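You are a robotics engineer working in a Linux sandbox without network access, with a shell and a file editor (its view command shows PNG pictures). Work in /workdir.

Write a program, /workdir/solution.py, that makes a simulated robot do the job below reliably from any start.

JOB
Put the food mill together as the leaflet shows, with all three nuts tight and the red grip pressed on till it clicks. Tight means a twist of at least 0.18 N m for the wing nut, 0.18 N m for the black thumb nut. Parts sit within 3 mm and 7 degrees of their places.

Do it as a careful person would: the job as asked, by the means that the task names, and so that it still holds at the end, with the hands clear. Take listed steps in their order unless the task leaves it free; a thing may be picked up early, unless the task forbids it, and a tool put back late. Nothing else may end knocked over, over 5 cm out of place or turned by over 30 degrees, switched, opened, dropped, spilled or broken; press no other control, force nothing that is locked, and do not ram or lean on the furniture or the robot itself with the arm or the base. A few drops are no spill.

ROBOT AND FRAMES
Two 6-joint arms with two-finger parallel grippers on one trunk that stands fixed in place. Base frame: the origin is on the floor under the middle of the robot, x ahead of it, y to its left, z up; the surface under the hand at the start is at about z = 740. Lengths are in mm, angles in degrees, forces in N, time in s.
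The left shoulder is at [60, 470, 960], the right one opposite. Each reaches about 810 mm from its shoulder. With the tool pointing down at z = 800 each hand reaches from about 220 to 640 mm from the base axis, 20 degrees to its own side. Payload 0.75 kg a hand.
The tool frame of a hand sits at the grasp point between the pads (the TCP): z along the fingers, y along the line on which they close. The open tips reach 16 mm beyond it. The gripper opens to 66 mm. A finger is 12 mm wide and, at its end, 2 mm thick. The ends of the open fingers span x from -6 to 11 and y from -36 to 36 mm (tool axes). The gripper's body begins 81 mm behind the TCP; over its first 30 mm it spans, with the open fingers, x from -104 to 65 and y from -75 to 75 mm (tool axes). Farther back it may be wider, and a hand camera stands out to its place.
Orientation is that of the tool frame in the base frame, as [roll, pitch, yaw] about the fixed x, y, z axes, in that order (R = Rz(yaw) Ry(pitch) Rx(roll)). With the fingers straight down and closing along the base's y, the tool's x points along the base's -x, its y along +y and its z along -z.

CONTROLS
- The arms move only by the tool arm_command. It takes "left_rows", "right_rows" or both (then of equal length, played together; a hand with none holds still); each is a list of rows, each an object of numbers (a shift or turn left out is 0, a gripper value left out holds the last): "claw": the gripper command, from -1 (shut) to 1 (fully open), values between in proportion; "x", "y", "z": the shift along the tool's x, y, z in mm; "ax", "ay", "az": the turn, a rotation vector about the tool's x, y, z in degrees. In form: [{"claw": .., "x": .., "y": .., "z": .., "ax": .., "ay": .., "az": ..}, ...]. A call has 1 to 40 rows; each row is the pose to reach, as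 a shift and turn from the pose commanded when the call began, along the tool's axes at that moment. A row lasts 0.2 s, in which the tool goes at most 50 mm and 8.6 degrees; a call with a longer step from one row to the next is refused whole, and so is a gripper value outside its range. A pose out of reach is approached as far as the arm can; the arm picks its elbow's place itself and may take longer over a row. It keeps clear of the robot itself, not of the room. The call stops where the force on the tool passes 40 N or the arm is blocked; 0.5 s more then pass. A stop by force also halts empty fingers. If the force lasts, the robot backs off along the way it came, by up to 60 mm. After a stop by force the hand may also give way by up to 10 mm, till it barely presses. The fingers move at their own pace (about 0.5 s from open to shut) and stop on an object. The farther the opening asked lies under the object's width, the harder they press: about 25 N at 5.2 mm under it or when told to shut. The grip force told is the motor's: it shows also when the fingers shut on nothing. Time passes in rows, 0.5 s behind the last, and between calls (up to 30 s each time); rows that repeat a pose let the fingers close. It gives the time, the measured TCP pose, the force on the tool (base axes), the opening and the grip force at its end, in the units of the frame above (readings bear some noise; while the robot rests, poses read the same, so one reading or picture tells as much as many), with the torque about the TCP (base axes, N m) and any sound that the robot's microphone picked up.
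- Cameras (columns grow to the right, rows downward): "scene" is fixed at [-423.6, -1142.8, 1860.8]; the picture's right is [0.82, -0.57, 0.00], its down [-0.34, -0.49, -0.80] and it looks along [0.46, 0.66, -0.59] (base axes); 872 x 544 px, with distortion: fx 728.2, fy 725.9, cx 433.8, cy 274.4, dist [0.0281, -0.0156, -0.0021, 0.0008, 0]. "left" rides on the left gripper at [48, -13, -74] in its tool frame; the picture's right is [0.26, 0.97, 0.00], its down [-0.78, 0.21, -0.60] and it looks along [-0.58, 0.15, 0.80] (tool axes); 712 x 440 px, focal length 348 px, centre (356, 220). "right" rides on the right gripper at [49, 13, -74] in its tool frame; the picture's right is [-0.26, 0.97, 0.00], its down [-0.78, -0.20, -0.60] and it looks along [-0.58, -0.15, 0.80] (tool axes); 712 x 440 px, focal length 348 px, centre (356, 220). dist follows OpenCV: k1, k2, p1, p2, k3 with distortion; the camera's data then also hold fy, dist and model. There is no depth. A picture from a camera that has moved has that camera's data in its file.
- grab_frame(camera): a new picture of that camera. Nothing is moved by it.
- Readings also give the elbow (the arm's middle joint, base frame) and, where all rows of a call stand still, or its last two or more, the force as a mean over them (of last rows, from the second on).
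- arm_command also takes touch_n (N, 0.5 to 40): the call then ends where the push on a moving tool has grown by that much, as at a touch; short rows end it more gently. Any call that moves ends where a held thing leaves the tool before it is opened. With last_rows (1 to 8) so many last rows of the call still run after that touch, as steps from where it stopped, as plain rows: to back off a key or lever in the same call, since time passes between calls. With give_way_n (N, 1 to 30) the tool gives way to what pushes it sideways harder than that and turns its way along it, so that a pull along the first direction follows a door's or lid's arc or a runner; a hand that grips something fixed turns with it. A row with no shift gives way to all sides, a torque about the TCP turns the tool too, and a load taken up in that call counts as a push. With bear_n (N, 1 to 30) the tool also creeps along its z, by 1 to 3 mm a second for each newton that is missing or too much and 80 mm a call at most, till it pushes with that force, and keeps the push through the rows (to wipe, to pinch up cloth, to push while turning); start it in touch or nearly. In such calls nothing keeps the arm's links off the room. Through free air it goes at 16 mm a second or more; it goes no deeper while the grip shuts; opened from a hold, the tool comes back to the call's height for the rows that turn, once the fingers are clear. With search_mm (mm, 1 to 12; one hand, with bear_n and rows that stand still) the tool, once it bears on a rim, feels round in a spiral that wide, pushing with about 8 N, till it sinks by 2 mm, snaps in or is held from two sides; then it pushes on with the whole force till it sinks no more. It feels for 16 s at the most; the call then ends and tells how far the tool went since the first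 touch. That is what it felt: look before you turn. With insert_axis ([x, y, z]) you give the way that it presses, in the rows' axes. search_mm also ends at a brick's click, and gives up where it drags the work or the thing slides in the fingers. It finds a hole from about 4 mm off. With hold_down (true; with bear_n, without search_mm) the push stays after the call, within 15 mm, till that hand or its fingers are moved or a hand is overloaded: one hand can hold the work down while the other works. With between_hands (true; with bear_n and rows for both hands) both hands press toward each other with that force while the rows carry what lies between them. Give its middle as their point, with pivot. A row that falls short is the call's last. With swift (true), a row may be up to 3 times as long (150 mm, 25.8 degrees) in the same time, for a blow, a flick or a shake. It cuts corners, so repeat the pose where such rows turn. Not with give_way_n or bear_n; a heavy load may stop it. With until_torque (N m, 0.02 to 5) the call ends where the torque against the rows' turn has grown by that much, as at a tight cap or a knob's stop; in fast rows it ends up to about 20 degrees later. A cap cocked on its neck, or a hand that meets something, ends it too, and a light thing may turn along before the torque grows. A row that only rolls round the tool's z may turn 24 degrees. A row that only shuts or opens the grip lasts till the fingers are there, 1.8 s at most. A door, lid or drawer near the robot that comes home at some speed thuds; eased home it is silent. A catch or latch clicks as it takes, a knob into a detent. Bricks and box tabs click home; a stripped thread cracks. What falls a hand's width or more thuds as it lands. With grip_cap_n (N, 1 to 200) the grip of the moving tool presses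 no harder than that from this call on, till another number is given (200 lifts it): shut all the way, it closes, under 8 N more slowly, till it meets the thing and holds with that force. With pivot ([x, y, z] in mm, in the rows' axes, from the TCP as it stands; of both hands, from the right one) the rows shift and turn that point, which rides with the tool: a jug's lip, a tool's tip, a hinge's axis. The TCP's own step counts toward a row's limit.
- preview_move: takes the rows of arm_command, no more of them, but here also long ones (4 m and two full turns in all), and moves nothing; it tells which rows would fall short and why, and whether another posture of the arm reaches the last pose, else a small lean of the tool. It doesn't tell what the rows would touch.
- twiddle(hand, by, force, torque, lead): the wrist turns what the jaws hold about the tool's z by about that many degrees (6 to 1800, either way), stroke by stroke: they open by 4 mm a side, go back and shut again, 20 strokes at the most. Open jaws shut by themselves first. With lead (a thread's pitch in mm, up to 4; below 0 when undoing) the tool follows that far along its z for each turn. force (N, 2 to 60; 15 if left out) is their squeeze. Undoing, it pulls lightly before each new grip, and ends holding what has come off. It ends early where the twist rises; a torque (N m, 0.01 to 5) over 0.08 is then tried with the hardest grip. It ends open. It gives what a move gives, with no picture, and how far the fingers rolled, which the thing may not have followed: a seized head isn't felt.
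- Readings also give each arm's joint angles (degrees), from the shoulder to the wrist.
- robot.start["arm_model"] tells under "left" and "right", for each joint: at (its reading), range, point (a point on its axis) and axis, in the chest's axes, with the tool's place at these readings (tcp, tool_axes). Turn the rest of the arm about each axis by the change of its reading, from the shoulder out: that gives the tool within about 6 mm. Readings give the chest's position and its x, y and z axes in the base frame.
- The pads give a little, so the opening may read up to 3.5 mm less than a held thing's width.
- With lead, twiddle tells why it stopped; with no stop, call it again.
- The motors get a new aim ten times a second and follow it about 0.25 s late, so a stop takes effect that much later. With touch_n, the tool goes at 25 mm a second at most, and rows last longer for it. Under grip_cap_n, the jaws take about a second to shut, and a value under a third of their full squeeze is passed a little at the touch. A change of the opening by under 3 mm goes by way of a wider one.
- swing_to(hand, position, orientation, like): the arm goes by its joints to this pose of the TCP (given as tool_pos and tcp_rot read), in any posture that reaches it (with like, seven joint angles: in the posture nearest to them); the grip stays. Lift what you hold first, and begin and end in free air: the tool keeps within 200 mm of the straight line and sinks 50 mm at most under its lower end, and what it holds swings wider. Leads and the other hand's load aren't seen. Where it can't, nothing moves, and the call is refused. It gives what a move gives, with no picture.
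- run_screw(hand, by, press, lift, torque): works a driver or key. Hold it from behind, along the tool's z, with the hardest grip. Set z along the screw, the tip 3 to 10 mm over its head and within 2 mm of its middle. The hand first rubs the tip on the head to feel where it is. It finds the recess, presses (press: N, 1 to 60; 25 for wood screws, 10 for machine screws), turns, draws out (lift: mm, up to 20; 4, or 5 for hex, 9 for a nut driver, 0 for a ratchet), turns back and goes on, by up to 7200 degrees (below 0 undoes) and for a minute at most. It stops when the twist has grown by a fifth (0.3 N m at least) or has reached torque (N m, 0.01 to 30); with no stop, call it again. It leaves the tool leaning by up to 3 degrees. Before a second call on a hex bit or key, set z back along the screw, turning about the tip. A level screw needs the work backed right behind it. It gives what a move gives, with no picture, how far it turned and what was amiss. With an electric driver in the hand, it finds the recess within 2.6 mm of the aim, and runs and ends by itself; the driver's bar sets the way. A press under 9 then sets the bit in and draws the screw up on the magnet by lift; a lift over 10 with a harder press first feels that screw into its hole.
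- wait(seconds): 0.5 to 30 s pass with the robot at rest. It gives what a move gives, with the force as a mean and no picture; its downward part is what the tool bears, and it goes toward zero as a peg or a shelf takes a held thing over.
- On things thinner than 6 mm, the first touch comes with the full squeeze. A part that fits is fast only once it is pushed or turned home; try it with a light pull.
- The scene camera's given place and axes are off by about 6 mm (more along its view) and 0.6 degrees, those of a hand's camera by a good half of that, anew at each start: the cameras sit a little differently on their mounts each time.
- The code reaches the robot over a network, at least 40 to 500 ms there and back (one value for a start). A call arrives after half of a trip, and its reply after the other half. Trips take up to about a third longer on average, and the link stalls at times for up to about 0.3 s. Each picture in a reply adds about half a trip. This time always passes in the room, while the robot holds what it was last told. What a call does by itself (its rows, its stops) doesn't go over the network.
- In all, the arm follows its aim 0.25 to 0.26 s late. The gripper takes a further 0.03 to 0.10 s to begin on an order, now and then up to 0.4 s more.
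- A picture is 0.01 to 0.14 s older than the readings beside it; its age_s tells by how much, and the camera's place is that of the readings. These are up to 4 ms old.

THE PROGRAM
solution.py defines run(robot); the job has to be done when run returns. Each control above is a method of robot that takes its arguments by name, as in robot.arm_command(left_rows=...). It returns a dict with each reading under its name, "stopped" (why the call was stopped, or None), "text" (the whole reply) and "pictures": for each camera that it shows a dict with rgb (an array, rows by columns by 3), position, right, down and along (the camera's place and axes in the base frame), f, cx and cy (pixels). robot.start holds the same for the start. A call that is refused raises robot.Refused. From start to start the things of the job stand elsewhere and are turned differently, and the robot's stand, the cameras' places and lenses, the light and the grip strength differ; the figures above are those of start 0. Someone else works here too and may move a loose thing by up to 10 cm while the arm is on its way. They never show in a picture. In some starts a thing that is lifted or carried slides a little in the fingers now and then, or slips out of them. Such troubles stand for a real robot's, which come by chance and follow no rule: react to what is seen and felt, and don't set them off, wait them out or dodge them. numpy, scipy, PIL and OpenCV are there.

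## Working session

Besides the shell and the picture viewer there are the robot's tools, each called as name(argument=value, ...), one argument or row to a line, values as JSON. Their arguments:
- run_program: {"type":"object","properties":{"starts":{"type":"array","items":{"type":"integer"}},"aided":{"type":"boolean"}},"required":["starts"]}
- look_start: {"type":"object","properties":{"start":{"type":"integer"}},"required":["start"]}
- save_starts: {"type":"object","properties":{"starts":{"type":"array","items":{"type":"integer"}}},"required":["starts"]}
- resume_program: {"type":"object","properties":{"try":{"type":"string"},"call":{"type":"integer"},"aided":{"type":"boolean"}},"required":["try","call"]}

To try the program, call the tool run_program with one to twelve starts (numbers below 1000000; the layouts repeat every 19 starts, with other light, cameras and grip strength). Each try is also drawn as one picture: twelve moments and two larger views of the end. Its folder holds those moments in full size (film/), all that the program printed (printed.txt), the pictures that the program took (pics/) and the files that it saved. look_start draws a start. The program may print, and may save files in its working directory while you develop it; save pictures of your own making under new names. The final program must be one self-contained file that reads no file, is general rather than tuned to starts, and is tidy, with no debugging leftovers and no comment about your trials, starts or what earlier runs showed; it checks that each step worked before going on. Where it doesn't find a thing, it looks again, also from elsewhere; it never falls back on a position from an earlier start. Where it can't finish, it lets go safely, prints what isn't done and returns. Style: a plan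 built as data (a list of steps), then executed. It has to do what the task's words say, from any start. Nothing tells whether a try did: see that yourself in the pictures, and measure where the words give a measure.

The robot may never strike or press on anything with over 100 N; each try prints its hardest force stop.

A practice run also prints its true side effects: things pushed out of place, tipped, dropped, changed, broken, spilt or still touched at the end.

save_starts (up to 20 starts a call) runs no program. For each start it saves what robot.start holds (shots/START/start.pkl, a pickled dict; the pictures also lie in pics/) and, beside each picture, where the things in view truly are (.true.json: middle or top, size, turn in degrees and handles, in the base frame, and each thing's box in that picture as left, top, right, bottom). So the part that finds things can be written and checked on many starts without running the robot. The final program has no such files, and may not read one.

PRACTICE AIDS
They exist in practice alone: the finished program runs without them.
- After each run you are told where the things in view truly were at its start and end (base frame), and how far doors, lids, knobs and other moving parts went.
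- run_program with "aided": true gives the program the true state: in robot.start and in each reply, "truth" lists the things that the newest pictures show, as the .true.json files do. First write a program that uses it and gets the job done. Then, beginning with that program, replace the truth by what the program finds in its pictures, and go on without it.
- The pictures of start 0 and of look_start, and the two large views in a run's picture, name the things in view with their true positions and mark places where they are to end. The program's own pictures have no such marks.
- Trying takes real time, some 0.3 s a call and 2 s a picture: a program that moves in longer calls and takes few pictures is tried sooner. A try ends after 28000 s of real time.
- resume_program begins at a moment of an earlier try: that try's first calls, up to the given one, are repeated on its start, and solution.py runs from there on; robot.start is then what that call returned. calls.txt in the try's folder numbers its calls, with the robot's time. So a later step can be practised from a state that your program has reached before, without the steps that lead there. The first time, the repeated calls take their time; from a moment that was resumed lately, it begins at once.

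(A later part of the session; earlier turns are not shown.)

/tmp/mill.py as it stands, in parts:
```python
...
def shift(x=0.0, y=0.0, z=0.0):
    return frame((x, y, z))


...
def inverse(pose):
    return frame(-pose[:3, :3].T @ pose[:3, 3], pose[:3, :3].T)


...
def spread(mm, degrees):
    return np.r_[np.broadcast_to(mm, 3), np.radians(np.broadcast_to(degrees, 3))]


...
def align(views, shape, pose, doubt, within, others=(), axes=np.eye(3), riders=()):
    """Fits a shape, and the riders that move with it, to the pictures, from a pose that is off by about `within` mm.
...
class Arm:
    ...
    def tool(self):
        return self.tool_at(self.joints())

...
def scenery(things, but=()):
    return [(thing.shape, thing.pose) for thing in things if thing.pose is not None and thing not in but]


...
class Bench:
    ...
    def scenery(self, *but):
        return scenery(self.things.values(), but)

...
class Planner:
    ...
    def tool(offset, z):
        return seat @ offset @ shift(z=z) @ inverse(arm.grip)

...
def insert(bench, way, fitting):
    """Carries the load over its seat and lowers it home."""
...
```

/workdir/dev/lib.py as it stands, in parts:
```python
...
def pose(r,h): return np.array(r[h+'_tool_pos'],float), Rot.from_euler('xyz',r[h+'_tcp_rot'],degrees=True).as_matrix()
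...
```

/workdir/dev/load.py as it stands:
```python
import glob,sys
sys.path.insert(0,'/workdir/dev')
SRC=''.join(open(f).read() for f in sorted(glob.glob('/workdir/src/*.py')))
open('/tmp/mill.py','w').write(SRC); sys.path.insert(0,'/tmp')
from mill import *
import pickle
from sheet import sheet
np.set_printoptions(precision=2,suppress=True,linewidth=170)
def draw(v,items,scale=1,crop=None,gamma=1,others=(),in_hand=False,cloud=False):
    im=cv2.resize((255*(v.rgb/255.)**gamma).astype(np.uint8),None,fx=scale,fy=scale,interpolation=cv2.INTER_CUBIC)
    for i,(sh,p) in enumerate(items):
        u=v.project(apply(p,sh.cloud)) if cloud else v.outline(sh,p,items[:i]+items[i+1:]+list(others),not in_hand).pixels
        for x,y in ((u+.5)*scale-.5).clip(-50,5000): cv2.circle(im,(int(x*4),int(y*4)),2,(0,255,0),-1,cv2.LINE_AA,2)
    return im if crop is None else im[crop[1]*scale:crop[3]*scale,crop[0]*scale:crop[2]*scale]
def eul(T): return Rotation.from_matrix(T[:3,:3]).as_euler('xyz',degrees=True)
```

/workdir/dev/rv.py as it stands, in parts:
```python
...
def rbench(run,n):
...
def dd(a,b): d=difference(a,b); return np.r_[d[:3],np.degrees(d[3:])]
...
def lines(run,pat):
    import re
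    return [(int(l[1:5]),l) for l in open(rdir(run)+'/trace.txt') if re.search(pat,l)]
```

```bash
cd /workdir; cat src/i_job.py
```

```text
# ---------------------------------------------------------------- handling a part

# How a part goes on the mill. seat: its pose in the frame of base, or any that is turned by a multiple of `step`.
# depth: how far it slides on. home: how near to the seat the hand must feel it come.
# thread, torque: how far a nut is screwed on from that seat, and how tightly.
Fitting = namedtuple("Fitting", "part base seat depth step home thread torque clicks", defaults=(15, 2.0, 0.0, 0.0, False))
NUT_OPENING = 44.0


def seat_of(bench, fitting):
    return bench.things[fitting.base].pose @ fitting.seat


def back_off(arm, mm=APPROACH):
    arm.glide(arm.drawn_in(arm.tool() @ shift(z=-mm)))


def take(bench, part, way):
    """Grips a part and lifts it clear."""
    arm, part.pose = way.arm, way.start
    bench.go(arm, part.pose @ way.grasp @ shift(z=-APPROACH), way.opening)
    fit = align([arm.look()], part.shape, part.pose, spread((1, 1, 0.3), (0.5, 0.5, 1.5)), 1.5, bench.scenery(part))
    if fit.share > 0.3:
        part.pose = fit.pose
    elif fit.length > 150:
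        raise Trouble(f"the {part.name} has moved")
    tool = part.pose @ way.grasp
    arm.glide(tool, 6)
    arm.settle(16 * Z, apply(tool, 16 * Z), 1.2, 1.2)
    arm.set_fingers(0)
    if not -4.5 < arm.opening - way.hold.width < 2:
        arm.set_fingers(way.opening)
        raise Trouble(f"the fingers did not shut on the {part.name} as they should")
    held = shift(z=way.hold.height)
    planned = inverse(way.grasp) @ held
    off = difference(inverse(arm.tool()) @ part.pose @ held, planned)
    arm.grip = arm.taken = nudged(planned, off * (1, 0, 1, 0, 1, 0)) @ inverse(held)
    arm.load, arm.hold, part.pose = part, way.hold, None
    arm.glide(arm.drawn_in(shift(z=15) @ arm.tool()), 6)
    bench.check_grip(arm)


def let_go(arm, opening):
    arm.relax()
    arm.load.pose, arm.load = arm.tool() @ arm.grip, None
    arm.set_fingers(opening)
    back_off(arm)


def set_down(bench, arm, target, opening):
    bench.go(arm, shift(z=20) @ target @ inverse(arm.grip))
    bench.check_grip(arm)
    tool = target @ inverse(arm.grip)
    if clearance(hand(tool, opening), bench.obstacles(), 0) < -3:
        tool = target @ inverse(arm.taken)
    arm.glide(shift(z=-1) @ tool, 5)
    let_go(arm, opening)


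def relay(bench, part, way):
    if way is None:
        raise Trouble(f"no hand can take the {part.name} as it lies")
    take(bench, part, way)
    set_down(bench, way.arm, way.target, way.release)


def lay_aside(bench, arm):
    """Sets the load down on a free spot, in the best way that the grip allows."""
    planner = Planner(bench, arm.load)
    for _, rest in ways_to_rest(arm.load):
        poses, costs = planner.resting_places(rest)
        tools = shift(z=3) @ poses @ inverse(arm.grip)
        costs = costs + planner.costs(arm, tools) + np.linalg.norm(tools[:, :3, 3] - arm.tool()[:3, 3], axis=1) / 200
        choice = planner.roomiest(tools, costs + bench.whim(len(costs)), arm.hold.width)
        if choice:
            return set_down(bench, arm, poses[choice.index], choice.opening)
    raise Trouble(f"there is nowhere to lay the {arm.load.name}")


def recover(bench, trouble):
    """Brings both hands clear and empty after something has gone wrong."""
    for arm in bench.arms:
        if arm.load and (isinstance(trouble, Slipped) or arm.opening < arm.hold.width - 5):
            arm.load.last_seen, arm.load = arm.tool()[:3, 3], None
        if arm.load:
            arm.glide(arm.drawn_in(shift(z=20) @ arm.tool()), 6)
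            lay_aside(bench, arm)
        elif clearance(arm.bulk(arm.tool()), bench.obstacles(), 12) < 12:
            arm.set_fingers(min(arm.opening + 16, FULL_OPENING) if arm.read("grip_force") > 5 and arm.opening > 1.5 else None)
            back_off(arm)


def lower(arm, seat, fitting):
    """Lowers the load on to its seat, feeling round where it catches. Gives how far short of the seat it stays."""
    def tool(offset, z):
        return seat @ offset @ shift(z=z) @ inverse(arm.grip)

    def reached():
        return (inverse(seat) @ arm.tool() @ arm.grip)[2, 3]

    offset, height = np.eye(4), fitting.depth + 4
    twist = 30 / arm.load.shape.radius if fitting.step > 15 else 0
    while height > -2:
        height = max(height - 9, -2.5)
        arm.glide(tool(offset, height), 4)
        caught = reached()
        if caught < max(height + 3, fitting.home):
            continue
        for k in range(1, 13):
            angle, radius = 2.4 * k, 0.85 * k ** 0.5
            offset = shift(radius * np.cos(angle), radius * np.sin(angle)) @ turn(Z, twist * k * np.sin(1.3 * k))
            if allowed(arm.joints_for(tool(offset, caught - 4))):
                arm.glide(tool(offset, caught - 4), 3)
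            if reached() < max(caught - 2, fitting.home):
                break
        else:
            break
        height = reached()
    return reached()


def press(bench, arm, heard):
    """Presses the load on, a little harder each time, till it clicks."""
    for _ in range(9):
        if any(word in sound for sound in bench.link.sounds[heard:] for word in ("snap", "click")):
            return
        arm.play([backward(arm.side, shift(z=-1.3) @ forward(arm.side, arm.aim)[0])])
    raise Trouble(f"the {arm.load.name} did not click")


def insert(bench, way, fitting):
    """Carries the load over its seat and lowers it home."""
    arm, base, depth = way.arm, bench.things[fitting.base], fitting.depth
    seat, heard, views = inverse(base.pose) @ way.target, len(bench.link.sounds), []

    def tool(height):
        return base.pose @ seat @ shift(z=height) @ inverse(arm.grip)

    for height in (max(depth + 35, TABLE_Z + RIM_Z + 25 - way.target[2, 3]), depth + HOVER):
        bench.go(arm, tool(height) if views else arm.drawn_in(tool(height)))
        views.append(bench.check_grip(arm))
        if not bench.track_mill(views):
            bench.seek_mill()
            raise Trouble("the mill was not where it had been")
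        if base is not bench.hopper:
            bench.refit_on_mill(views, base)
    if not allowed(arm.joints_for(tool(0))) or clearance(hand(tool(0), arm.opening), bench.obstacles(), 0) < -1.5:
        raise Trouble(f"the {arm.load.name} has slid too far in the fingers")
    arm.glide(tool(depth + 4), 4)
    arm.settle(arm.grip[:3, 3], apply(base.pose @ seat, (depth + 4) * Z))
    short = lower(arm, base.pose @ seat, fitting)
    if short > fitting.home + 1:
        arm.glide(tool(depth + HOVER), 6)
        raise Trouble(f"the {arm.load.name} caught {short:.0f} mm short of its seat")
    if fitting.clicks:
        press(bench, arm, heard)
    let_go(arm, way.release)


def inspect(bench, part, fitting):
    """Looks how the part sits, in the frame of its seat; None if it is not there."""
    views = bench.look_at_mill(apply(seat_of(bench, fitting), part.shape.middle[2] * Z), max(part.shape.radius, 70))
    for turning in [thing for thing in bench.mill() if thing.kind in ("paddle", "crank")][-1:]:
        bench.refit_on_mill(views, turning, turns=180 if fitting.base == "crank" else 20)
    seat, others, doubt = seat_of(bench, fitting), bench.scenery(part), spread((1.5, 1.5, 3), (3, 3, 5))
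    start = seat if part.pose is None else seat @ turn(Z, heading((inverse(seat) @ part.pose)[:3, 0]))
    poses = [start @ turn(Z, yaw) for yaw in range(0, max(KINDS[part.kind].period, 1), 3)]
    found = scan(views, part.shape, poses, grid(3, 1.5, np.arange(-7.5, 15, 1.5)), 1.5, 3, others)
    fits = [align(views, part.shape, pose, doubt, 1.5, others) for pose in [start] + found]
    fit = fits[0] if fits[0].share > best_fit(fits).share - 0.03 else best_fit(fits)
    if fit.share < 0.3:
        part.pose, part.last_seen, part.fitted = None, seat[:3, 3], False
        return None
    part.pose = fit.pose
    return inverse(seat) @ fit.pose


# ---------------------------------------------------------------- the steps

def look_round(bench):
    """Calibrates the arms on the boards and the hopper, and finds everything."""
    boards, high = [bench.things[f"{arm.name} board"] for arm in bench.arms], []
    for thing in bench.things.values():
        thing.pose = None
    for arm, board in zip(bench.arms, boards):
        arm.errors[:] = 0
        views = bench.survey(arm, HIGH_VIEWS)
        fit_mount(arm, views)
        high += views
    for arm, board in zip(bench.arms, boards):
        board.pose = guess_board([view for view in high if view.arm is arm][:4], arm.side)
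    calibrate(bench.arms, high, boards, (50, 50, 40, 30, 20, 14, 10, 6), by_colour=True)
    if min(calibrate(bench.arms, high, boards, (5, 4, 3, 2, 1.5))) < FOUND:
        raise Trouble("the boards were not made out")
    bench.hopper.pose = find_hopper(showing(high, np.array([480, 50, TABLE_Z + RIM_Z]), 8), (480, 50), 240).pose
    bench.things["leaflet"].pose = find_leaflet(high, scenery([bench.hopper])).pose
    views = high + [view for arm in bench.arms[::-1] for view in bench.survey(arm, LOW_VIEWS)]
    calibrate(bench.arms, views, boards + [bench.hopper], (5, 3, 2))
    bench.refit_mill(showing(views, bench.hopper.pose[:3, 3] + RIM_Z * Z, 6))
    if min(calibrate(bench.arms, views, boards + [bench.hopper], (3, 2, 1.5, 1.2, 1.2))) < FOUND:
        raise Trouble("the hopper was not made out")
    bench.find_loose(views)
    pegs = [board.pose @ turn(Z, yaw) @ PEG_PLACE for board in boards for yaw in (0, 180)]
    peg = best_fit([align(showing(views, pose[:3, 3], 5), SHAPES["peg"], pose, spread(0.3, 0.1), 0.5, scenery(bench.loose())) for pose in pegs])
    bench.things["peg"].pose = peg.pose if peg.share > 0.3 else None


def slide_hopper(bench, path):
    """Takes the hopper by its rim and slides it along the path."""
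    arm, grasp = plan_drag(bench, path)
    bench.go(arm, path[0] @ grasp @ shift(z=-50), 40)
    if not bench.track_mill([arm.look()]):
        bench.seek_mill()
        raise Trouble("the hopper has moved")
    arm.glide(bench.hopper.pose @ grasp, 8)
    arm.set_fingers(0)
    if not 0.8 < arm.opening < 8:
        raise Trouble("the fingers missed the hopper's rim")
    try:
        arm.follow([arm.joints_for(pose @ grasp) for pose in path], 6)
    finally:
        bench.move_mill(stood(arm.tool() @ inverse(grasp)))
    arm.relax()
    arm.set_fingers(40)
    back_off(arm, 50)
    bench.look_at_mill(bench.hopper.pose[:3, 3] + RIM_Z * Z, 160)


def stand_hopper(bench):
    """Slides the hopper to where the hands can turn its nuts. Parts in its way, or too close to it, are laid elsewhere."""
    for _ in range(12):
        path, goal, in_the_way = plan_hopper(bench)
        in_the_way += [part for part in bench.loose() if part.pose is not None and np.linalg.norm(part.middle - goal[:3, 3]) < 260
                       and not Planner(bench, part, goal).can_take()]
        if in_the_way:
            part = in_the_way[0]
            bench.locate(part)
            swept = grown(footprint([(bench.hopper.shape, pose) for pose in [*path, goal]]), 12)
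            way = Planner(bench, part).relay(keep_off=swept)
            if way is None:
                slide_hopper(bench, plan_parking(bench, part))
                bench.locate(part)
                way = Planner(bench, part).relay(keep_off=swept)
            relay(bench, part, way)
        elif len(path) > 1:
            slide_hopper(bench, path)
        else:
            return
    raise Trouble("the hopper did not come to its place")


def choose_way(bench, part, fitting):
    """The way to bring the part to its seat; it is set down in between as often as that needs."""
    for _ in range(5):
        bench.locate(part)
        planner, seats = Planner(bench, part), seat_of(bench, fitting) @ spins(fitting.step)
        way = planner.carry(part.pose, seats, lift=fitting.depth + HOVER)
        detour = planner.relay(seats, fitting.depth + HOVER) if way is None or way.cost > 7 else None
        if way and not (detour and detour.cost + 2 < way.cost):
            return way
        if detour:
            relay(bench, part, detour)
        else:
            stand_hopper(bench)
    raise Trouble(f"the {part.name} could not be brought into a good grip")


def sits_well(bench, part, fitting):
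    """Looks whether the part is in its place."""
    sits = inspect(bench, part, fitting)
    slack = 3.5 if fitting.thread else 2
    part.fitted = (sits is not None and np.hypot(*sits[:2, 3]) < 2.5 and sits[2, 3] < slack and tilt(sits) < 2.5 * slack
                   and (fitting.step <= 15 or abs(wrapped(heading(sits[:3, 0]), fitting.step)) < 7))
    if part.fitted:
        part.pose = flush(part.pose, seat_of(bench, fitting))
    return part.fitted


def put_on(bench, fitting):
    """Fits a part on to the mill. After a mishap there it may be in its place already."""
    part = bench.things[fitting.part]
    place = part.middle if part.pose is not None else part.last_seen
    if bench.failures and place is not None and np.linalg.norm((place - seat_of(bench, fitting)[:3, 3])[:2]) < 45:
        if sits_well(bench, part, fitting) and not fitting.clicks:
            return
        part.fitted = False
    way = choose_way(bench, part, fitting)
    take(bench, part, way)
    insert(bench, way, fitting)
    if not sits_well(bench, part, fitting):
        raise Trouble(f"the {part.name} does not sit in its place")


def pair_nuts(bench, *fittings):
    """Settles which of two like nuts goes on which stud."""
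    def cost(nut, fitting):
        seat = seat_of(bench, fitting)
        way = Planner(bench, nut).carry(nut.pose, seat @ spins(15))
        return way.cost if way else 9 + (1 + tilt(nut.pose) / 30) * reach_cost(bench.nearest(nut.middle), seat[None, :3, 3])[0]

    first, second = (bench.things[fitting.part] for fitting in fittings)
    for nut in (first, second):
        if nut.pose is None:
            bench.search(nut)
    if sum(map(cost, (second, first), fittings)) < sum(map(cost, (first, second), fittings)):
        first.pose, second.pose = second.pose, first.pose


def screw_down(arm, nut, torque, level):
    """Turns a nut stroke by stroke, with the tool at that level, till it resists with more than the torque."""
    period, width = KINDS[nut.kind].period, KINDS[nut.kind].holds[0].width
    stroke = period or 280
    idle, near, best, stalled = [0.04], False, 0.0, 0

    def left_to_turn():
        return stroke / 2 + arm.side * np.degrees(arm.joints()[5])

    arm.set_fingers(0)
    for _ in range(int(11 * 360 / stroke)):
        if not -4.5 < arm.opening - width < 3:
            raise Trouble(f"the fingers did not shut on the {nut.name} as they should")
        while left_to_turn() > 6:
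            if near:
                arm.roll(5, rests=2)
                twist = arm.read("wrist_torque")[2] - np.median(idle)
                best, stalled = (twist, 0) if twist > best + 0.015 else (best, stalled + 1)
                if best > torque + 0.1 or stalled > 8 and best > torque + 0.05:
                    return
                near = stalled < 9 or twist > 0.07
            elif arm.roll(left_to_turn(), 0.8, until_torque=0.08):
                idle.append(arm.read("wrist_torque")[2])
                break
            else:
                near, best, stalled = True, 0.0, 0
        arm.roll(-stroke, np.clip(0.7 * (arm.tool()[2, 3] - level), -1.5, 1.5) - 0.8 * (not near), NUT_OPENING)
    raise Trouble(f"the {nut.name} does not get tight")


def tighten(bench, nut, fitting):
    """Screws down a nut that sits on its thread. The other hand holds back a crank that would turn along."""
    arm = min(bench.arms, key=lambda arm: upright_strain(arm, [nut.pose[:3, 3] + 40 * Z])[0])
    other, period, on_crank = bench.other(arm), KINDS[nut.kind].period, fitting.base == "crank"

    def end_seat():
        return seat_of(bench, fitting) @ shift(z=-fitting.thread)

    def tool():
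        tools = frame((*nut.pose[:2, 3], end_seat()[2, 3] + 19.5)) @ turn(Z, heading(nut.pose[:3, 0])) @ spins(period or 10) @ DOWN
        wrists = -arm.side * np.degrees(backward(arm.side, tools)[:, 5] - arm.errors[5])
        return tools[abs(wrapped(wrists + (75 if period else 140))).argmin()]

    if on_crank:
        post = plan_post(bench, other, tool())
        bench.go(other, shift(z=40) @ post, 0)
        other.glide(post, 6)
        other.settle(16 * Z, apply(post, 16 * Z), 1.5)
        other.relax()
    else:
        bench.park(other)
    bench.travel(arm, arm.drawn_in(tool() @ shift(z=-APPROACH)), NUT_OPENING)
    view = arm.look()
    view.cover(other.bulk(other.tool()))
    if not bench.track_mill([view]):
        raise Trouble("the mill was not where it had been")
    bench.refit_on_mill([view], nut)
    arm.glide(tool(), 6)
    arm.settle(16 * Z, apply(tool(), 16 * Z), 0.7, 1)
    arm.relax()
    screw_down(arm, nut, fitting.torque, tool()[2, 3])
    arm.set_fingers(NUT_OPENING)
    arm.glide(arm.drawn_in(shift(z=APPROACH) @ arm.tool()))
    if on_crank:
        bench.park(arm)
        other.glide(shift(z=40) @ other.tool())
    sits = inspect(bench, nut, fitting)
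    if sits is None or sits[2, 3] > 2 - fitting.thread:
        raise Trouble(f"the {nut.name} is not down on its seat")
    nut.pose = flush(nut.pose, end_seat())


def screw_on(bench, fitting):
    nut = bench.things[fitting.part]
    if not nut.fitted or inspect(bench, nut, fitting) is None:
        put_on(bench, fitting)
    tighten(bench, nut, fitting)


def stand_clear(bench):
    for arm in sorted(bench.arms, key=lambda arm: -arm.tool()[2, 3]):
        bench.park(arm)


# ---------------------------------------------------------------- the plan

Step = namedtuple("Step", "title action fittings")
ATTEMPTS = 6
WING_NUTS = [Fitting(f"{which} wing nut", "hopper", shift(y=y, z=126), depth=6, home=3, thread=6, torque=0.18)
             for which, y in (("first", -STUD_Y), ("second", STUD_Y))]

PLAN = [
    Step("find the parts", look_round, []),
    Step("stand the hopper within reach", stand_hopper, []),
    Step("lay the disc in the hopper", put_on, [Fitting("disc", "hopper", shift(z=LEDGE_Z), depth=8)]),
    Step("set the paddle on the disc", put_on, [Fitting("paddle", "disc", shift(z=3.2), depth=16)]),
    Step("slip the sleeve on the shaft", put_on, [Fitting("sleeve", "paddle", shift(z=22.3), depth=80)]),
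    Step("lay the bar over shaft and studs", put_on, [Fitting("bar", "hopper", shift(z=RIM_Z) @ turn(Z, 90), depth=37, step=180)]),
    Step("choose a stud for each wing nut", pair_nuts, WING_NUTS),
    Step("screw on the first wing nut", screw_on, WING_NUTS[:1]),
    Step("screw on the second wing nut", screw_on, WING_NUTS[1:]),
    Step("set the crank on the square", put_on, [Fitting("crank", "paddle", shift(z=77), depth=25, step=90)]),
    Step("screw on the thumb nut", screw_on, [Fitting("thumb nut", "crank", shift(z=19.2), depth=6, home=3, thread=5, torque=0.18)]),
    Step("press the grip on", put_on, [Fitting("grip", "crank", shift(x=CRANK_ARM, z=8.3), depth=16, home=6, clicks=True)]),
    Step("take the hands away", stand_clear, []),
]


def carry_out(bench, step):
    """Tries a step till it has worked; whether it has."""
    for bench.failures in range(ATTEMPTS):
        try:
            step.action(bench, *step.fittings)
            return True
        except Trouble as trouble:
            print(f"{step.title}: {trouble}")
            for _ in range(3):
                try:
                    recover(bench, trouble)
                    break
                except Trouble as further:
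                    print(f"while getting clear: {further}")
                    trouble = further
    return False


def run(robot):
    bench = Bench(robot)
    for number, step in enumerate(PLAN):
        if not carry_out(bench, step):
            carry_out(bench, PLAN[-1])
            print("Not done: " + "; ".join(step.title for step in PLAN[number:-1]))
            return
    print("The food mill is put together.")
```

```bash
cd /workdir; cat dev/build.py dev/trace.py dev/ed.py dev/rv.py dev/ov.py; cat /tmp/t3.py; ls runs | tail -20; df -h /workdir | tail -1
```

```text
# build.py [final] | [last=N] [resume=RUN:STEP] [attempts=N]
import glob,sys,pickle
A=dict((a.split('=')+[''])[:2] for a in sys.argv[1:])
s=''.join(open(f).read() for f in sorted(glob.glob('/workdir/src/*.py')))
if 'final' not in A:
    t=open('/workdir/dev/trace.py').read()
    if 'last' in A: t=t.replace('LAST = 99','LAST = '+A['last'])
    if 'attempts' in A: t+='ATTEMPTS = '+A['attempts']+'\n'
    if 'resume' in A:
        r,k=A['resume'].split(':'); t=t.replace('RESUME = None',f'RESUME = ({r!r}, {k})')
        print('call',pickle.load(open(f'/workdir/runs/{r}/state{k}.pkl','rb'))['n'])
    s+=t
compile(s,'solution.py','exec'); open('/workdir/solution.py','w').write(s)


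# ======== development trace (not part of the final program)
import os, pickle, time, functools, traceback
np.set_printoptions(precision=1, suppress=True, linewidth=200)
_log, _S = open("trace.txt", "w", buffering=1), dict(n=0, depth=0, pend=[], hold=0, bench=None, fits=[], truth=[], t=0, pic=0)
os.makedirs("ov", exist_ok=True)
def say(*a): print(f"[{_S['n']:4d} {_S['t']:4.0f}s]", *a, file=_log)
def _d(a, b): d = difference(a, b); return np.r_[d[:3], np.degrees(d[3:])]
def _flush():
    b = _S["bench"]
    for n, v, held in _S["pend"]:
        items = b.scenery() + ([(v.arm.load.shape, v.tool @ v.arm.grip)] if v.arm.load else [])
        im = cv2.resize(v.rgb, None, fx=2, fy=2, interpolation=cv2.INTER_CUBIC)
        for i, (sh, p) in enumerate(items):
            for x, y in (v.outline(sh, p, items[:i] + items[i + 1:]).pixels * 2 + .5).clip(-50, 5000): cv2.circle(im, (int(x * 4), int(y * 4)), 3, (0, 255, 0), -1, cv2.LINE_AA, 2)
        cv2.imwrite(f"ov/{n:04d}.jpg", im[:, :, ::-1], [1, 85])
    _S["pend"] = []
_call = Link.call
def _mycall(self, control, **kw):
    if not _S["hold"] and _S["pend"]: _flush()
    _S["n"] += 1
    r = _call(self, control, **kw)
    _S["t"] = r.get("time", _S["t"])
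    if r.get("stopped") and "torque grew" not in r["stopped"]: say("STOP", r["stopped"][:150])
    for l in r.get("text", "").splitlines():
        if l.startswith("heard"): say(l)
    for h in SIDES:
        if f"{h}_force" in r and np.linalg.norm(r[f"{h}_force"]) > 22: say("force", h, r[f"{h}_force"])
    if r.get("truth"): _S["truth"] = r["truth"]
    return r
Link.call = _mycall
_look = Arm.look
def _mylook(self):
    v = _look(self); b = _S["bench"]
    if b.top is not None: _S["pend"].append((_S["n"], v, None))
    pickle.dump(dict(arm=self.name, joints=v.joints, opening=v.opening, tool=v.tool, camera=v.camera, focal=v.focal, centre=v.centre, rgb=cv2.imencode(".png", v.rgb)[1], truth=_S["truth"],
                     things={n: t.pose for n, t in b.things.items()}, load=self.load and (self.load.name, self.grip, self.taken), errors=self.errors), open(f"ov/{_S['n']:04d}.pkl", "wb"))
    return v
Arm.look = _mylook
_align = align
def align(*a, **k):
    f = _align(*a, **k); _S["fits"].append(f); return f
def _shares(): return " ".join(f"{f.share:.2f}" for f in _S["fits"][-7:]) + (f" len{_S['fits'][-1].length:.0f}" if _S["fits"] else "")
def _wrap(owner, name, before=None, after=None, hold=False):
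    fn = getattr(owner, name) if owner else globals()[name]
    @functools.wraps(fn)
    def w(*a, **k):
        s = before(*a, **k) if before else None
        if after: _S["fits"] = []
        _S["hold"] += hold
        try: r = fn(*a, **k)
        finally: _S["hold"] -= hold
        if after: after(s, r, *a, **k)
        return r
    setattr(owner, name, w) if owner else globals().__setitem__(name, w)
def _way(w): return f"{w.arm.name} cost {w.cost:.1f} hold {w.hold.height} tilt {tilt(w.start @ w.grasp @ DOWN):.0f}->{tilt(w.target @ w.grasp @ DOWN):.0f} open {w.opening:.0f}/{w.release:.0f} to {w.target[:3, 3]} t{tilt(w.target):.0f}"
_NM = {'disc': 'disc', 'paddle': 'paddle', 'bar': 'bridge', 'crank': 'mill crank', 'grip': 'grip', 'sleeve': 'sleeve', 'thumb nut': 'thumb', 'wing nut': 'wing'}
def _true(p):
    T = [t for t in _S["truth"] if _NM[p.kind] in t["name"]]
    if not T or p.pose is None: return ""
    P = apply(p.pose, p.shape.corners); c = (P.min(0) + P.max(0)) / 2; t = min(T, key=lambda t: np.linalg.norm(t["centre"] - c))
    return f"| true-off {c - t['centre']} tilt {t['tilt']} z {t['foot_top_z']}"
_bf = best_fit
def best_fit(fits):
    if traceback.extract_stack()[-2].name == "inspect": _S["ins"] = " ".join(f"{f.share:.2f}" for f in fits) + f" len{fits[0].length:.0f}"
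    return _bf(fits)
_wrap(Bench, "views_of", hold=True); _wrap(Bench, "survey", hold=True)
_wrap(Bench, "locate", lambda b, p: p.pose, lambda s, r, b, p: say("locate", p.name, p.pose[:3, 3], f"t{tilt(p.pose):.0f}", s is not None and _d(p.pose, s), _shares(), _true(p)))
_wrap(Bench, "search", lambda b, p: say("SEARCH", p.name))
_wrap(Bench, "seek_mill", lambda b: say("SEEK hopper"))
_wrap(Bench, "check_grip", lambda b, a: a.grip, lambda s, r, b, a: say(" grip", f"o{a.opening:.1f}", _d(a.grip @ shift(z=a.hold.height), s @ shift(z=a.hold.height)), _shares()))
_wrap(Bench, "refit_mill", lambda b, *a: b.hopper.pose, lambda s, r, b, *a: say(" mill", r, _d(b.hopper.pose, s), _shares()))
_wrap(Bench, "track_mill", lambda b, *a: b.hopper.pose, lambda s, r, b, *a: say(" track", r, _d(b.hopper.pose, s), _shares()))
_wrap(Bench, "refit_on_mill", lambda b, v, p, *a, **k: p.pose, lambda s, r, b, v, p, *a, **k: say(" on mill", p.name, _d(p.pose, s), _shares()))
_wrap(None, "take", lambda b, p, w: say("take", p.name, _way(w)))
_wrap(None, "slide_hopper", lambda b, P: say("slide", P[0, :2, 3], round(heading(P[0, :3, 0])), P[-1, :2, 3], round(heading(P[-1, :3, 0]))))
_wrap(None, "lower", None, lambda s, r, a, *x: say(f" lower -> {r:.1f}", "F", a.read("force")))
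_wrap(None, "let_go", lambda a, o: say(" let go", a.load.name, (a.tool() @ a.grip)[:3, 3], f"t{tilt(a.tool() @ a.grip):.0f}"))
_wrap(None, "inspect", None, lambda s, r, b, p, *a: say(" inspect", p.name, r is not None and _d(r, np.eye(4)), _S.pop("ins", ""), _true(p)))
_wrap(None, "recover", lambda b, t: say("TROUBLE", repr(t), "".join(f" <{f.name}:{f.lineno}" for f in traceback.extract_tb(t.__traceback__)[::-1][:6])))
_wrap(Arm, "roll", None, lambda s, r, a, d, *x, **k: d > 0 and say(f"  roll {d:.0f} {r} z {a.tool()[2, 3] - TABLE_Z:.1f} o {a.opening:.1f} T {a.read('wrist_torque')[2]:.2f} F {a.read('force')}"))
_wrap(Arm, "glide", None, lambda s, r, a, t, *x: traceback.extract_stack()[-3].name == "lower" and say("   low", _d(a.tool() @ a.grip, t @ a.grip), f"z {(a.tool() @ a.grip)[2, 3] - TABLE_Z:.1f} F", a.read("force")))
_wrap(Arm, "settle", None, lambda s, r, a, p, t, *x, **k: say(" settle", apply(a.tool(), p) - t))
_wrap(None, "calibrate", None, lambda s, r, *a, **k: say("calibrate", np.round(r, 2).tolist()))
_wrap(Bench, "find_loose", None, lambda s, r, b, v: say("found", [(p.name, None if p.pose is None else (p.pose[:2, 3].round().tolist(), round(tilt(p.pose)))) for p in b.loose()]))
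_carry_out = carry_out
def carry_out(bench, step):
    k = [s.title for s in PLAN].index(step.title)
    say(f"==== {k} {step.title} (cpu {time.process_time():.0f})")
    pickle.dump(dict(n=_S["n"], top=bench.top, things={n: (t.pose, t.fitted) for n, t in bench.things.items()}, arms=[(a.errors, a.aim, a.adrift, a.given_mount) for a in bench.arms]), open(f"state{k}.pkl", "wb"))
    return _carry_out(bench, step)
RESUME = None
LAST = 99
def run(robot):
    first = 0
    if RESUME:
        st = pickle.load(open(f"/workdir/runs/{RESUME[0]}/state{RESUME[1]}.pkl", "rb")); first = RESUME[1]; _S["n"] = st["n"]
        robot.start["pictures"] = {h: dict(position=[0, 0, 0], right=X, down=Y, along=Z) for h in SIDES}
    bench = _S["bench"] = Bench(robot)
    if RESUME:
        bench.top = st["top"]
        for n, (p, f) in st["things"].items(): bench.things[n].pose, bench.things[n].fitted = p, f
        for a, s in zip(bench.arms, st["arms"]): a.errors, a.aim, a.adrift, a.given_mount = s
    try:
        for step in PLAN[first:LAST]:
            if not carry_out(bench, step):
                carry_out(bench, PLAN[-1]); print("NOT DONE:", step.title); return
        print("DONE", _S["n"], "calls", round(_S["t"]), "s, cpu", round(time.process_time()))
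    except Exception:
        say(traceback.format_exc()); print(traceback.format_exc()[-600:])
    finally:
        _flush()

def sub(f,a,b,n=1):
    f='/workdir/src/'+f+'.py' if '/' not in f else f
    s=open(f).read(); assert s.count(a)>=1,(f,a); assert n!=1 or s.count(a)==1,(f,a,s.count(a)); open(f,'w').write(s.replace(a,b))
def fn(f,name,new,indent=''):
    import re
    f='/workdir/src/'+f+'.py'
    s=open(f).read()
    m=re.search(r'^%sdef %s\(.*?(?=^\n+%s\S|^\n+\S|\Z)'%(indent,name,indent),s,re.S|re.M); assert m,name
    open(f,'w').write(s[:m.start()]+new.strip('\n')+'\n'+s[m.end():] if new else s[:m.start()]+s[m.end():].lstrip('\n'))
# replay of views recorded by trace.py
import sys,glob,pickle
sys.path.insert(0,'/workdir/dev')
from load import *
import load
np.set_printoptions(precision=2,suppress=True,linewidth=200)
class FakeArm:
    def __init__(s,d): s.d=d; s.opening=d['opening']; s.name=d['arm']; s.side=SIDES[s.name]
    def joints(s): return s.d['joints']
    def tool_at(s,j): return s.d['tool']
    def mount(s): return inverse(s.d['tool'])@s.d['camera']
def rdir(run): return glob.glob(f'/workdir/runs/{run}')[0]
def rview(run,n):
    d=pickle.load(open(f'{rdir(run)}/ov/{n:04d}.pkl','rb'))
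    v=View(dict(rgb=cv2.imdecode(d['rgb'],1),f=d['focal'],cx=d['centre'][0]+.5,cy=d['centre'][1]+.5),FakeArm(d))
    return v,d
def rbench(run,n):
    v,d=rview(run,n)
    b=Bench.__new__(Bench)
    kinds = {"left board": "board", "right board": "board", "peg": "peg", "leaflet": "leaflet", "hopper": "hopper", **PARTS}
    st=max((pickle.load(open(f,'rb')) for f in glob.glob(rdir(run)+'/state*.pkl')),key=lambda s:s['n'] if s['n']<=n else -1)
    b.things={k:Thing(k,kind,d['things'][k],None,st['things'][k][1]) for k,kind in kinds.items()}
    b.hopper=b.things['hopper']; b.top=st['top']; b.failures=0; b.random=np.random.default_rng(0)
    a=v.arm; a.load=None; held=[]
    if d['load']:
        a.load=b.things[d['load'][0]]; a.grip,a.taken=d['load'][1:3]; held=[(a.load.shape,v.tool@a.grip)]
        a.hold=min(KINDS[a.load.kind].holds,key=lambda h:abs(h.width-a.opening))
    b.arms=[a]
    return b,v,held,d
def dd(a,b): d=difference(a,b); return np.r_[d[:3],np.degrees(d[3:])]
def draw(v,items,sc=2):
    im=cv2.resize(v.rgb,None,fx=sc,fy=sc,interpolation=cv2.INTER_CUBIC)
    for i,(sh,p) in enumerate(items):
        for x,y in (v.outline(sh,p,items[:i]+items[i+1:]).pixels*sc+(sc-1)/2).clip(-50,5000): cv2.circle(im,(int(x*4),int(y*4)),3,(0,255,0),-1,cv2.LINE_AA,2)
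    return im
import os
def pair(run,last):
    prev=max(int(f[:4]) for f in os.listdir(rdir(run)+'/ov') if int(f[:4])<last)
    b,v,held,d=rbench(run,last); return b,[rview(run,prev)[0],v],d
def lines(run,pat):
    import re
    return [(int(l[1:5]),l) for l in open(rdir(run)+'/trace.txt') if re.search(pat,l)]
import sys,cv2,glob,numpy as np
sys.path.insert(0,'/workdir/dev')
from sheet import sheet
run=glob.glob(f'/workdir/runs/{sys.argv[1]}')[0]; ns=sys.argv[2].split(','); sc=float(sys.argv[3]) if len(sys.argv)>3 else .6
def get(n):
    f=f'{run}/ov/{int(n):04d}.jpg'
    import os,pickle
    if os.path.exists(f): im=cv2.imread(f)[:,:,::-1]
    else: im=cv2.resize(cv2.imdecode(pickle.load(open(f[:-3]+'pkl','rb'))['rgb'],1),None,fx=2,fy=2)
    return cv2.resize(im,None,fx=sc,fy=sc,interpolation=cv2.INTER_AREA)
sheet([get(n) for n in ns],min(len(ns),2 if sc>.45 else 3),'/tmp/a.png',ns)
import sys; sys.path.insert(0,'/workdir/dev')
from rv import *
np.set_printoptions(precision=1)
FIT={s.fittings[0].part:s.fittings[0] for s in PLAN if len(s.fittings)==1}
for run in sorted(glob.glob('/workdir/runs/028_*')):
  run=run.split('/')[-1]
  for n,l in lines(run,'inspect (bar|sleeve|disc|paddle)'):
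    name=l.split('inspect ')[1].split(' ')[0]
    b,V,d=pair(run,n); p=b.things[name]; p.fitted=False
    b.refit_mill(V); F=FIT[name]; out=[]
    for mode in (0,1):
        if mode:
            for v in V:
                f=align([v],b.hopper.shape,b.hopper.pose,spread(.7,.2),1,b.scenery(b.hopper))
                v.camera=b.hopper.pose@inverse(f.pose)@v.camera; v.eye=v.camera[:3,3]
        seat=seat_of(b,F); start=seat@turn(Z,heading((inverse(seat)@p.pose)[:3,0])); o=b.scenery(p)
        found=scan(V,p.shape,[start@turn(Z,y) for y in (-3,0,3)],grid(3,1.5,np.arange(-7.5,15,1.5)),1.5,2,o)
        f=best_fit([align(V,p.shape,s,spread((1.5,1.5,3),(3,3,5)),1.5,o) for s in [start]+found])
        t=align(V,p.shape,start,spread((1,1,.4),(.3,.3,3)),1.5,o)
        s=inverse(seat)@f.pose; st=inverse(seat)@t.pose
        out.append(f'{s[:3,3]} t{tilt(s):.1f} {f.share:.2f} | z{st[2,3]:.1f} {t.share:.2f}')
    print(run[-2:],n,name[:4],'   '.join(out))
026_start10
026_start11
026_start12
026_start13
026_start14
026_start17
026_start18
026_start3
026_start5
026_start7
026_start8
026_start9
027_start0
027_start9
028_start38
028_start41
028_start46
028_start47
028_start48
028_start51
/dev/vda        252G  3.0G   79G   4% /
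```

```bash
cd /workdir/runs; for r in 028_*; do echo $r; grep -E "locate|take| grip" $r/trace.txt | awk '/locate/{l=$0; next} /take/{t=1; next} t{t=0; match(l,/locate [a-z ]*/); a=substr(l,RSTART+7,RLENGTH-7); match(l,/true-off \[[^]]*\]/); b=substr(l,RSTART+9,RLENGTH-9); match($0,/o[0-9.]* \[[^]]*\]/); print "  ",a,b,substr($0,RSTART,RLENGTH)}'; done
```

```text
028_start38
   disc  [8.  3.5 0.5] o12.5 [-0.5  0.   0.7 -0.6  0.5 -0. ]
   paddle  [8.5 2.1 0.1] o11.3 [-0.3  0.1  0.6 -0.1  0.1 -0.1]
   sleeve  [8.2 2.8 2.1] o20.4 [-0.3 -0.2  1.5  0.1  0.3 -0. ]
   bar  [5.7 0.9 3.4] o21.8 [ 0.3 -0.3  3.5  0.6 -4.1 -0.4]
   bar  [6.5 2.6 3. ] o20.9 [-1.5  0.1  3.  -1.  -1.   0.1]
   first wing nut  [ 4.  -1.2  2.2] o12.9 [-0.5 -0.   0.1 -0.2  0.8  0.1]
028_start41
   grip  [  8.3 -45.3   1.7] 
   grip  [0.5 2.2 1.9] o26.6 [ 0.3 -0.2  0.5  0.   0.8 -0. ]
   second wing nut  [-1.   2.2  1.1] o12.8 [-0.1 -0.1  0.3 -0.2  1.6 -0.3]
   disc  [1.1 2.4 0.7] o12.6 [ 0.1  0.2  0.4 -0.4  0.   0.1]
   paddle  [ 1.5  0.8 -1.4] o11.2 [-0.2 -0.   0.2  0.1  0.   0.3]
   sleeve  [-0.4  1.1 -0.3] o20.7 [-0.7 -0.   0.4 -0.1 -0.3  0.1]
   bar  [-2.   0.2  0.8] o21.6 [-0.5 -0.1  1.8  0.9 -0.4  0.5]
   first wing nut  [-2.5  1.1  1.2] o13.2 [-0.5  0.1  0.3  0.  -0.1 -0.2]
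028_start46
   disc  [ 4.3 -3.   1.2] o12.8 [ 0.  -0.1  0.4  0.1  0.1 -0. ]
   paddle  [  6.3 -12.4  -0.3] o10.7 [-0.7  0.1  0.9  0.2  0.2 -0.2]
   sleeve  [ 4.9 -3.   1. ] o20.7 [-0.3 -0.2  0.3  0.  -0.3 -0. ]
   bar  [ 0.8 -3.8  1.5] o21.3 [-0.3  0.   1.4 -0.3 -0.5 -0. ]
   first wing nut  [ 1.8 -4.8  2.5] o12.5 [-0.7  0.2 -0.1 -0.3 -0.7  0.3]
028_start47
   disc  [ 3.  -2.5  2. ] o12.5 [-0.3 -0.1  0.6  0.4 -0.1 -0.1]
   paddle  [ 3.6 -5.6  1. ] o10.8 [-0.6 -0.1  0.5 -0.3  0.4  0.1]
   sleeve  [ 4.  -3.   2.2] o20.6 [-0.6 -0.2  1.  -0.9 -0.1  0. ]
   bar  [-1.9 -5.5  1.5] o21.5 [-1.7 -0.1  2.5  0.6 -1.1  0.5]
   first wing nut  [-0.2 -5.6  2.1] o31.1 [-0.5  0.1  0.3 -0.1 -0.4 -0. ]
028_start48
   sleeve  [ 1.6 -8.7  1. ] o20.5 [-0.4  0.2  0.2  0.1 -0.3  0. ]
   disc  [ 6.2 -8.2  1.7] o12.7 [-0.3 -0.2 -0.1  0.3 -0.4 -0.1]
   paddle  [ 5.  -8.9  0.1] o10.6 [-0.3 -0.   0.5 -0.1  0.3 -0.7]
   paddle  [ 5.3 -9.4  0.2] o10.8 [-0.6 -0.1  0.1 -0.3 -0.2 -0.4]
   sleeve  [ -0.8 -10.1   1.2] o21.1 [ 0.4  0.1  0.7  1.   0.  -0.3]
   bar  [ -1.  -10.1   2.2] o21.4 [-0.9  0.1  2.2 -0.2 -1.1 -0.2]
   first wing nut  [-2.9 -9.1  2.4] o12.8 [-1.1  0.2 -0.1 -0.4 -0.5 -0.6]
028_start51
   disc  [ 3.5  4.2 -3.4] o12.5 [ 0.   0.1  0.6  0.1 -0.  -0.1]
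   paddle  [-0.6 -3.3  2.2] o10.9 [-0.5 -0.   2.6  0.1  0.8  0.7]
   sleeve  [1.4 3.9 3. ] o20.5 [-0.4  0.   1.1 -0.  -0.7 -0. ]
   bar  [4.6 2.8 3.4] o21.4 [-0.8  0.   1.9  0.5 -1.   0.1]
   first wing nut  [4.7 2.8 3.7] o30.6 [-1.   0.2  0.6 -0.2  0.1 -0. ]
```

```bash
cd /workdir/runs; grep -h "locate" 028_*/trace.txt | sed -E 's/\] [0-9. ]*len[0-9]*/]/' | cut -c13-170
```

```text
 locate disc [297.9 326.5 749.6] t2 [ 0.1  1.1  0.8 -1.4  1.2 -0.6] | true-off [8.  3.5 0.5] tilt 0 z [749.0, 768.0]
 locate paddle [473.9 415.1 749.7] t0 [ 0.6  0.3 -0.1 -0.1 -0.1 -0.2] | true-off [8.5 2.1 0.1] tilt 0 z [749.0, 851.0]
 locate sleeve [360.4 430.  751.1] t1 [ 0.2  0.4  1.5  0.4 -0.6  0.8] | true-off [8.2 2.8 2.1] tilt 0 z [749.0, 791.0]
 locate bar [ 340.2 -298.5  750.6] t12 [-0.  -0.5  2.5  3.8 -2.6  0.3] | true-off [5.7 0.9 3.4] tilt 4 z [740.0, 762.0]
 locate bar [389.4 106.6 855.1] t1 [ 0.2 -0.3 -0.5 -0.2 -0.2 -0. ] | true-off [6.5 2.6 3. ] tilt 0 z [852.0, 860.0]
 locate first wing nut [ 568.  -271.2  742.8] t0 [-1.5 -0.2  1.3 -0.4  3.1  3.3] | true-off [ 4.  -1.2  2.2] tilt 1 z [740.0, 757.0]
 locate grip [289.4 141.8 741.6] t0 [-0.3  4.3  1.6  0.9 -0.8 -8.3] | true-off [  8.3 -45.3   1.7] tilt 0 z [740.0, 778.0]
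 locate grip [281.1 189.2 741.8] t1 [-8.2 47.4  0.3 -0.2  0.9  5. ] | true-off [0.5 2.2 1.9] tilt 0 z [740.0, 778.0]
 locate second wing nut [304.4  69.2 740.7] t2 [ 0.3  0.4  0.6 -0.7 -1.7 -0.9] | true-off [-1.   2.2  1.1] tilt 0 z [740.0, 757.0]
 locate disc [366.1 314.4 749.5] t1 [ 0.5  0.9  0.5  0.1  1.4 -2.6] | true-off [1.1 2.4 0.7] tilt 0 z [749.0, 768.0]
 locate paddle [519.4 458.8 748.2] t0 [-0.2  0.5 -0.3  0.1 -0.   0.5] | true-off [ 1.5  0.8 -1.4] tilt 0 z [749.0, 851.0]
 locate sleeve [647.8 205.1 739.7] t1 [-1.8  1.7  0.2  0.5  0.8 -1.1] | true-off [-0.4  1.1 -0.3] tilt 0 z [740.0, 782.0]
 locate bar [ 480.1 -301.6  747.9] t3 [ 0.7  0.1 -0.7 -0.5 -3.1 -0.2] | true-off [-2.   0.2  0.8] tilt 3 z [740.0, 761.0]
 locate first wing nut [ 330.5 -313.8  740.8] t0 [ 0.3 -0.3  0.6 -0.8  0.7 -0. ] | true-off [-2.5  1.1  1.2] tilt 0 z [740.0, 757.0]
 locate disc [452.3 213.  750. ] t1 [ 0.5 -0.1  0.2  0.4  0.1  0.1] | true-off [ 4.3 -3.   1.2] tilt 0 z [749.0, 768.0]
 locate paddle [357.9 369.4 743.4] t14 [ 0.8 -0.4  0.4 -0.1 -0.  -0.1] | true-off [  6.3 -12.4  -0.3] tilt 14 z [727.0, 857.0]
 locate sleeve [491.  335.1 750. ] t0 [ 0.5  0.1  0.8 -0.1  0.3  0.7] | true-off [ 4.9 -3.   1. ] tilt 0 z [749.0, 791.0]
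 locate bar [ 406.8 -411.4  746.6] t7 [-0.  -0.3  1.1  0.2  0.1 -0. ] | true-off [ 0.8 -3.8  1.5] tilt 7 z [740.0, 758.0]
 locate first wing nut [ 508.7 -147.7  742.1] t1 [-0.3 -0.4  1.7 -0.1  0.2  0.4] | true-off [ 1.8 -4.8  2.5] tilt 0 z [740.0, 757.0]
 locate disc [415.  324.5 750.7] t1 [ 0.4 -0.   0.7  0.7  1.3  0.6] | true-off [ 3.  -2.5  2. ] tilt 0 z [749.0, 768.0]
 locate paddle [567.6 373.4 750.6] t0 [-44.5 -40.6   1.5   0.2  -0.1   3.7] | true-off [ 3.6 -5.6  1. ] tilt 0 z [749.0, 851.0]
 locate sleeve [474.1 429.9 751.2] t0 [ 0.3 -0.9  2.2 -1.2 -0.1  1.4] | true-off [ 4.  -3.   2.2] tilt 0 z [749.0, 791.0]
 locate bar [ 577.1 -304.2  748.6] t4 [-1.  -0.8  0.6  1.   1.2 -0. ] | true-off [-1.9 -5.5  1.5] tilt 4 z [740.0, 762.0]
 locate first wing nut [ 618.9 -134.6  750.7] t1 [-1.  -0.9  1.3 -0.8  0.3 -0.2] | true-off [-0.2 -5.6  2.1] tilt 0 z [749.0, 766.0]
 locate sleeve [342.4  -6.8 741. ] t0 [-0.5 -1.5  1.1 -0.9  0.9 -1. ] | true-off [ 1.6 -8.7  1. ] tilt 0 z [740.0, 782.0]
 locate disc [386.2 327.8 750.2] t0 [-0.8 -0.   1.1  0.7  0.1  0.3] | true-off [ 6.2 -8.2  1.7] tilt 0 z [749.0, 768.0]
 locate paddle [506.  238.1 749.7] t0 [-0.2  0.5  0.7 -0.1 -0.2 -0.9] | true-off [ 5.  -8.9  0.1] tilt 0 z [749.0, 851.0]
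 locate paddle [502.3 242.6 749.8] t0 False 0.18 0.68 0.66 0.66 0.13 0.66 0.66 len2119 | true-off [ 5.3 -9.4  0.2] tilt 0 z [749.0, 851.0]
 locate sleeve [ 424.3 -224.9  750.2] t1 [-0.6 -0.5  1.   0.4 -0.2  0.4] | true-off [ -0.8 -10.1   1.2] tilt 0 z [749.0, 791.0]
 locate bar [ 456.  -348.1  751.3] t0 [ 0.8 -0.1  1.9 -0.3  0.   0. ] | true-off [ -1.  -10.1   2.2] tilt 0 z [749.0, 757.0]
 locate first wing nut [ 412.1 -412.   742. ] t1 [ 0.1  0.2  1.6  0.9 -0.1 -0.4] | true-off [-2.9 -9.1  2.4] tilt 0 z [740.0, 757.0]
 locate disc [284.9 229.2 750.1] t13 [ 0.2  1.1  1.9 -0.3 -0.  -0.1] | true-off [ 3.5  4.2 -3.4] tilt 12 z [734.0, 781.0]
 locate paddle [372.2 409.1 745.1] t11 [-1.2  0.1  2.7  1.2  0.4 -0.4] | true-off [-0.6 -3.3  2.2] tilt 10 z [730.0, 854.0]
 locate sleeve [549.4 339.7 752. ] t0 [-0.8 -0.6  3.  -0.5  0.8  1.1] | true-off [1.4 3.9 3. ] tilt 0 z [749.0, 791.0]
 locate bar [ 540.7 -437.3  743.5] t1 [-0.7 -0.7  2.7  1.5  0.7 -0. ] | true-off [4.6 2.8 3.4] tilt 0 z [740.0, 748.0]
 locate first wing nut [ 679.8 -376.3  743.3] t1 [ 22.8 -65.6   3.6  -0.8   0.9  -1.1] | true-off [4.7 2.8 3.7] tilt 0 z [740.0, 757.0]
```

```bash
cd /workdir; export OMP_NUM_THREADS=1 OPENBLAS_NUM_THREADS=1; cat > /tmp/t4.py <<'E'
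import sys; sys.path.insert(0,'/workdir/dev')
from rv import *
np.set_printoptions(precision=1)
for run in sorted(glob.glob('/workdir/runs/028_*')):
  run=run.split('/')[-1]
  L=lines(run,'take |  grip')
  for (n0,l0),(n,l) in zip(L,L[1:]):
    if 'take' in l0 and ('wing' in l0 or 'bar' in l0 or 'sleeve' in l0) and ' grip' in l:
        b,v,held,d=rbench(run,n); a=v.arm; p=a.load; out=[]
        for dz in (-2,0,2,4):
            f=align([v],p.shape,v.tool@shift(z=dz)@a.taken,spread((2,.3,3),(.7,1.5,.7)),1.2,b.scenery(),v.tool[:3,:3])
            h=shift(z=a.hold.height)
            out.append(f'{dd(inverse(v.tool)@f.pose@h,a.taken@h)[[0,2]]} {f.share:.2f}')
        print(run[-2:],n,p.kind[:4],a.name[0],' '.join(out))
E
python /tmp/t4.py
```

```text
38 126 slee l [ 0.  -0.7] 0.47 [-0.5  1.9] 0.77 [-0.5  1.9] 0.77 [-0.5  2. ] 0.77
38 170 bar r [-1.5  1.9] 0.74 [-0.8  2.5] 0.74 [0.1 3.2] 0.77 [0.3 3.4] 0.78
38 226 bar l [-2.2  2.3] 0.69 [-1.5  2.9] 0.85 [-1.5  3. ] 0.86 [-0.3  3. ] 0.81
38 263 wing r [-0.5 -0.5] 0.49 [-1.2  1.4] 0.54 [-1.3  1.8] 0.50 [-0.1  3.4] 0.23
41 147 wing l [-0.7 -0.5] 0.41 [-0.4  1. ] 0.54 [-0.8  2.4] 0.48 [0.3 2.8] 0.35
41 253 slee l [-1.4  1. ] 0.74 [-0.8  0.5] 0.83 [0.1 1.5] 0.39 [0.6 2.6] 0.40
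41 295 bar r [-1.4  2.4] 0.83 [-0.8  2.6] 0.84 [-0.8  2.7] 0.83 [-0.7  2.8] 0.82
41 340 wing r [-0.7  0.5] 0.65 [-0.7  0.7] 0.66 [-0.9  1.2] 0.64 [0.7 3.1] 0.29
46 146 slee l [-0.2 -1.5] 0.59 [-0.4  0.5] 0.80 [-0.4  0.5] 0.81 [-0.2  3.8] 0.27
46 182 bar r [-1.1  1.4] 0.87 [-0.4  1.6] 0.89 [-0.4  1.6] 0.89 [0.8 2. ] 0.81
46 223 wing r [-1.   0.4] 0.69 [-0.9  0.3] 0.68 [-0.2  1. ] 0.40 [0.4 4.3] 0.33
47 161 slee l [-0.1 -1.5] 0.51 [-0.8  1.3] 0.75 [-0.8  1.3] 0.75 [-0.3  4.7] 0.24
47 197 bar r [-1.6  2.5] 0.90 [-1.6  2.5] 0.90 [-0.9  2.9] 0.90 [-0.9  2.9] 0.90
47 237 wing r [-0.7  0.6] 0.67 [-0.7  0.7] 0.68 [-1.   1.7] 0.62 [0.2 3.2] 0.19
48 81 slee r [-1.6  1.6] 0.70 [-0.5  0.3] 0.75 [-0.5  0.3] 0.75 [-0.9  4.6] 0.26
48 293 slee r [ 0.3 -2.8] 0.45 [-0.4  1.4] 0.71 [0.4 0.7] 0.87 [0.2 3.4] 0.43
48 338 bar r [-1.9  2.1] 0.87 [-1.1  2.5] 0.89 [-1.1  2.5] 0.89 [-1.   2.6] 0.88
48 397 wing r [-1.2 -0.1] 0.73 [-1.8  1. ] 0.72 [0.3 1.6] 0.34 [0.3 4.3] 0.29
51 152 slee l [-0.6 -0.1] 0.47 [-1.1  2.5] 0.69 [-1.1  2.5] 0.69 [-0.4  4.9] 0.23
51 189 bar r [-1.2  2.8] 0.87 [-1.2  2.8] 0.86 [-1.1  2.8] 0.86 [-1.   2.9] 0.85
51 239 wing r [-1.6  1.7] 0.68 [-1.7  1.8] 0.68 [-0.3  2.8] 0.14 [0.3 3.3] 0.17
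```

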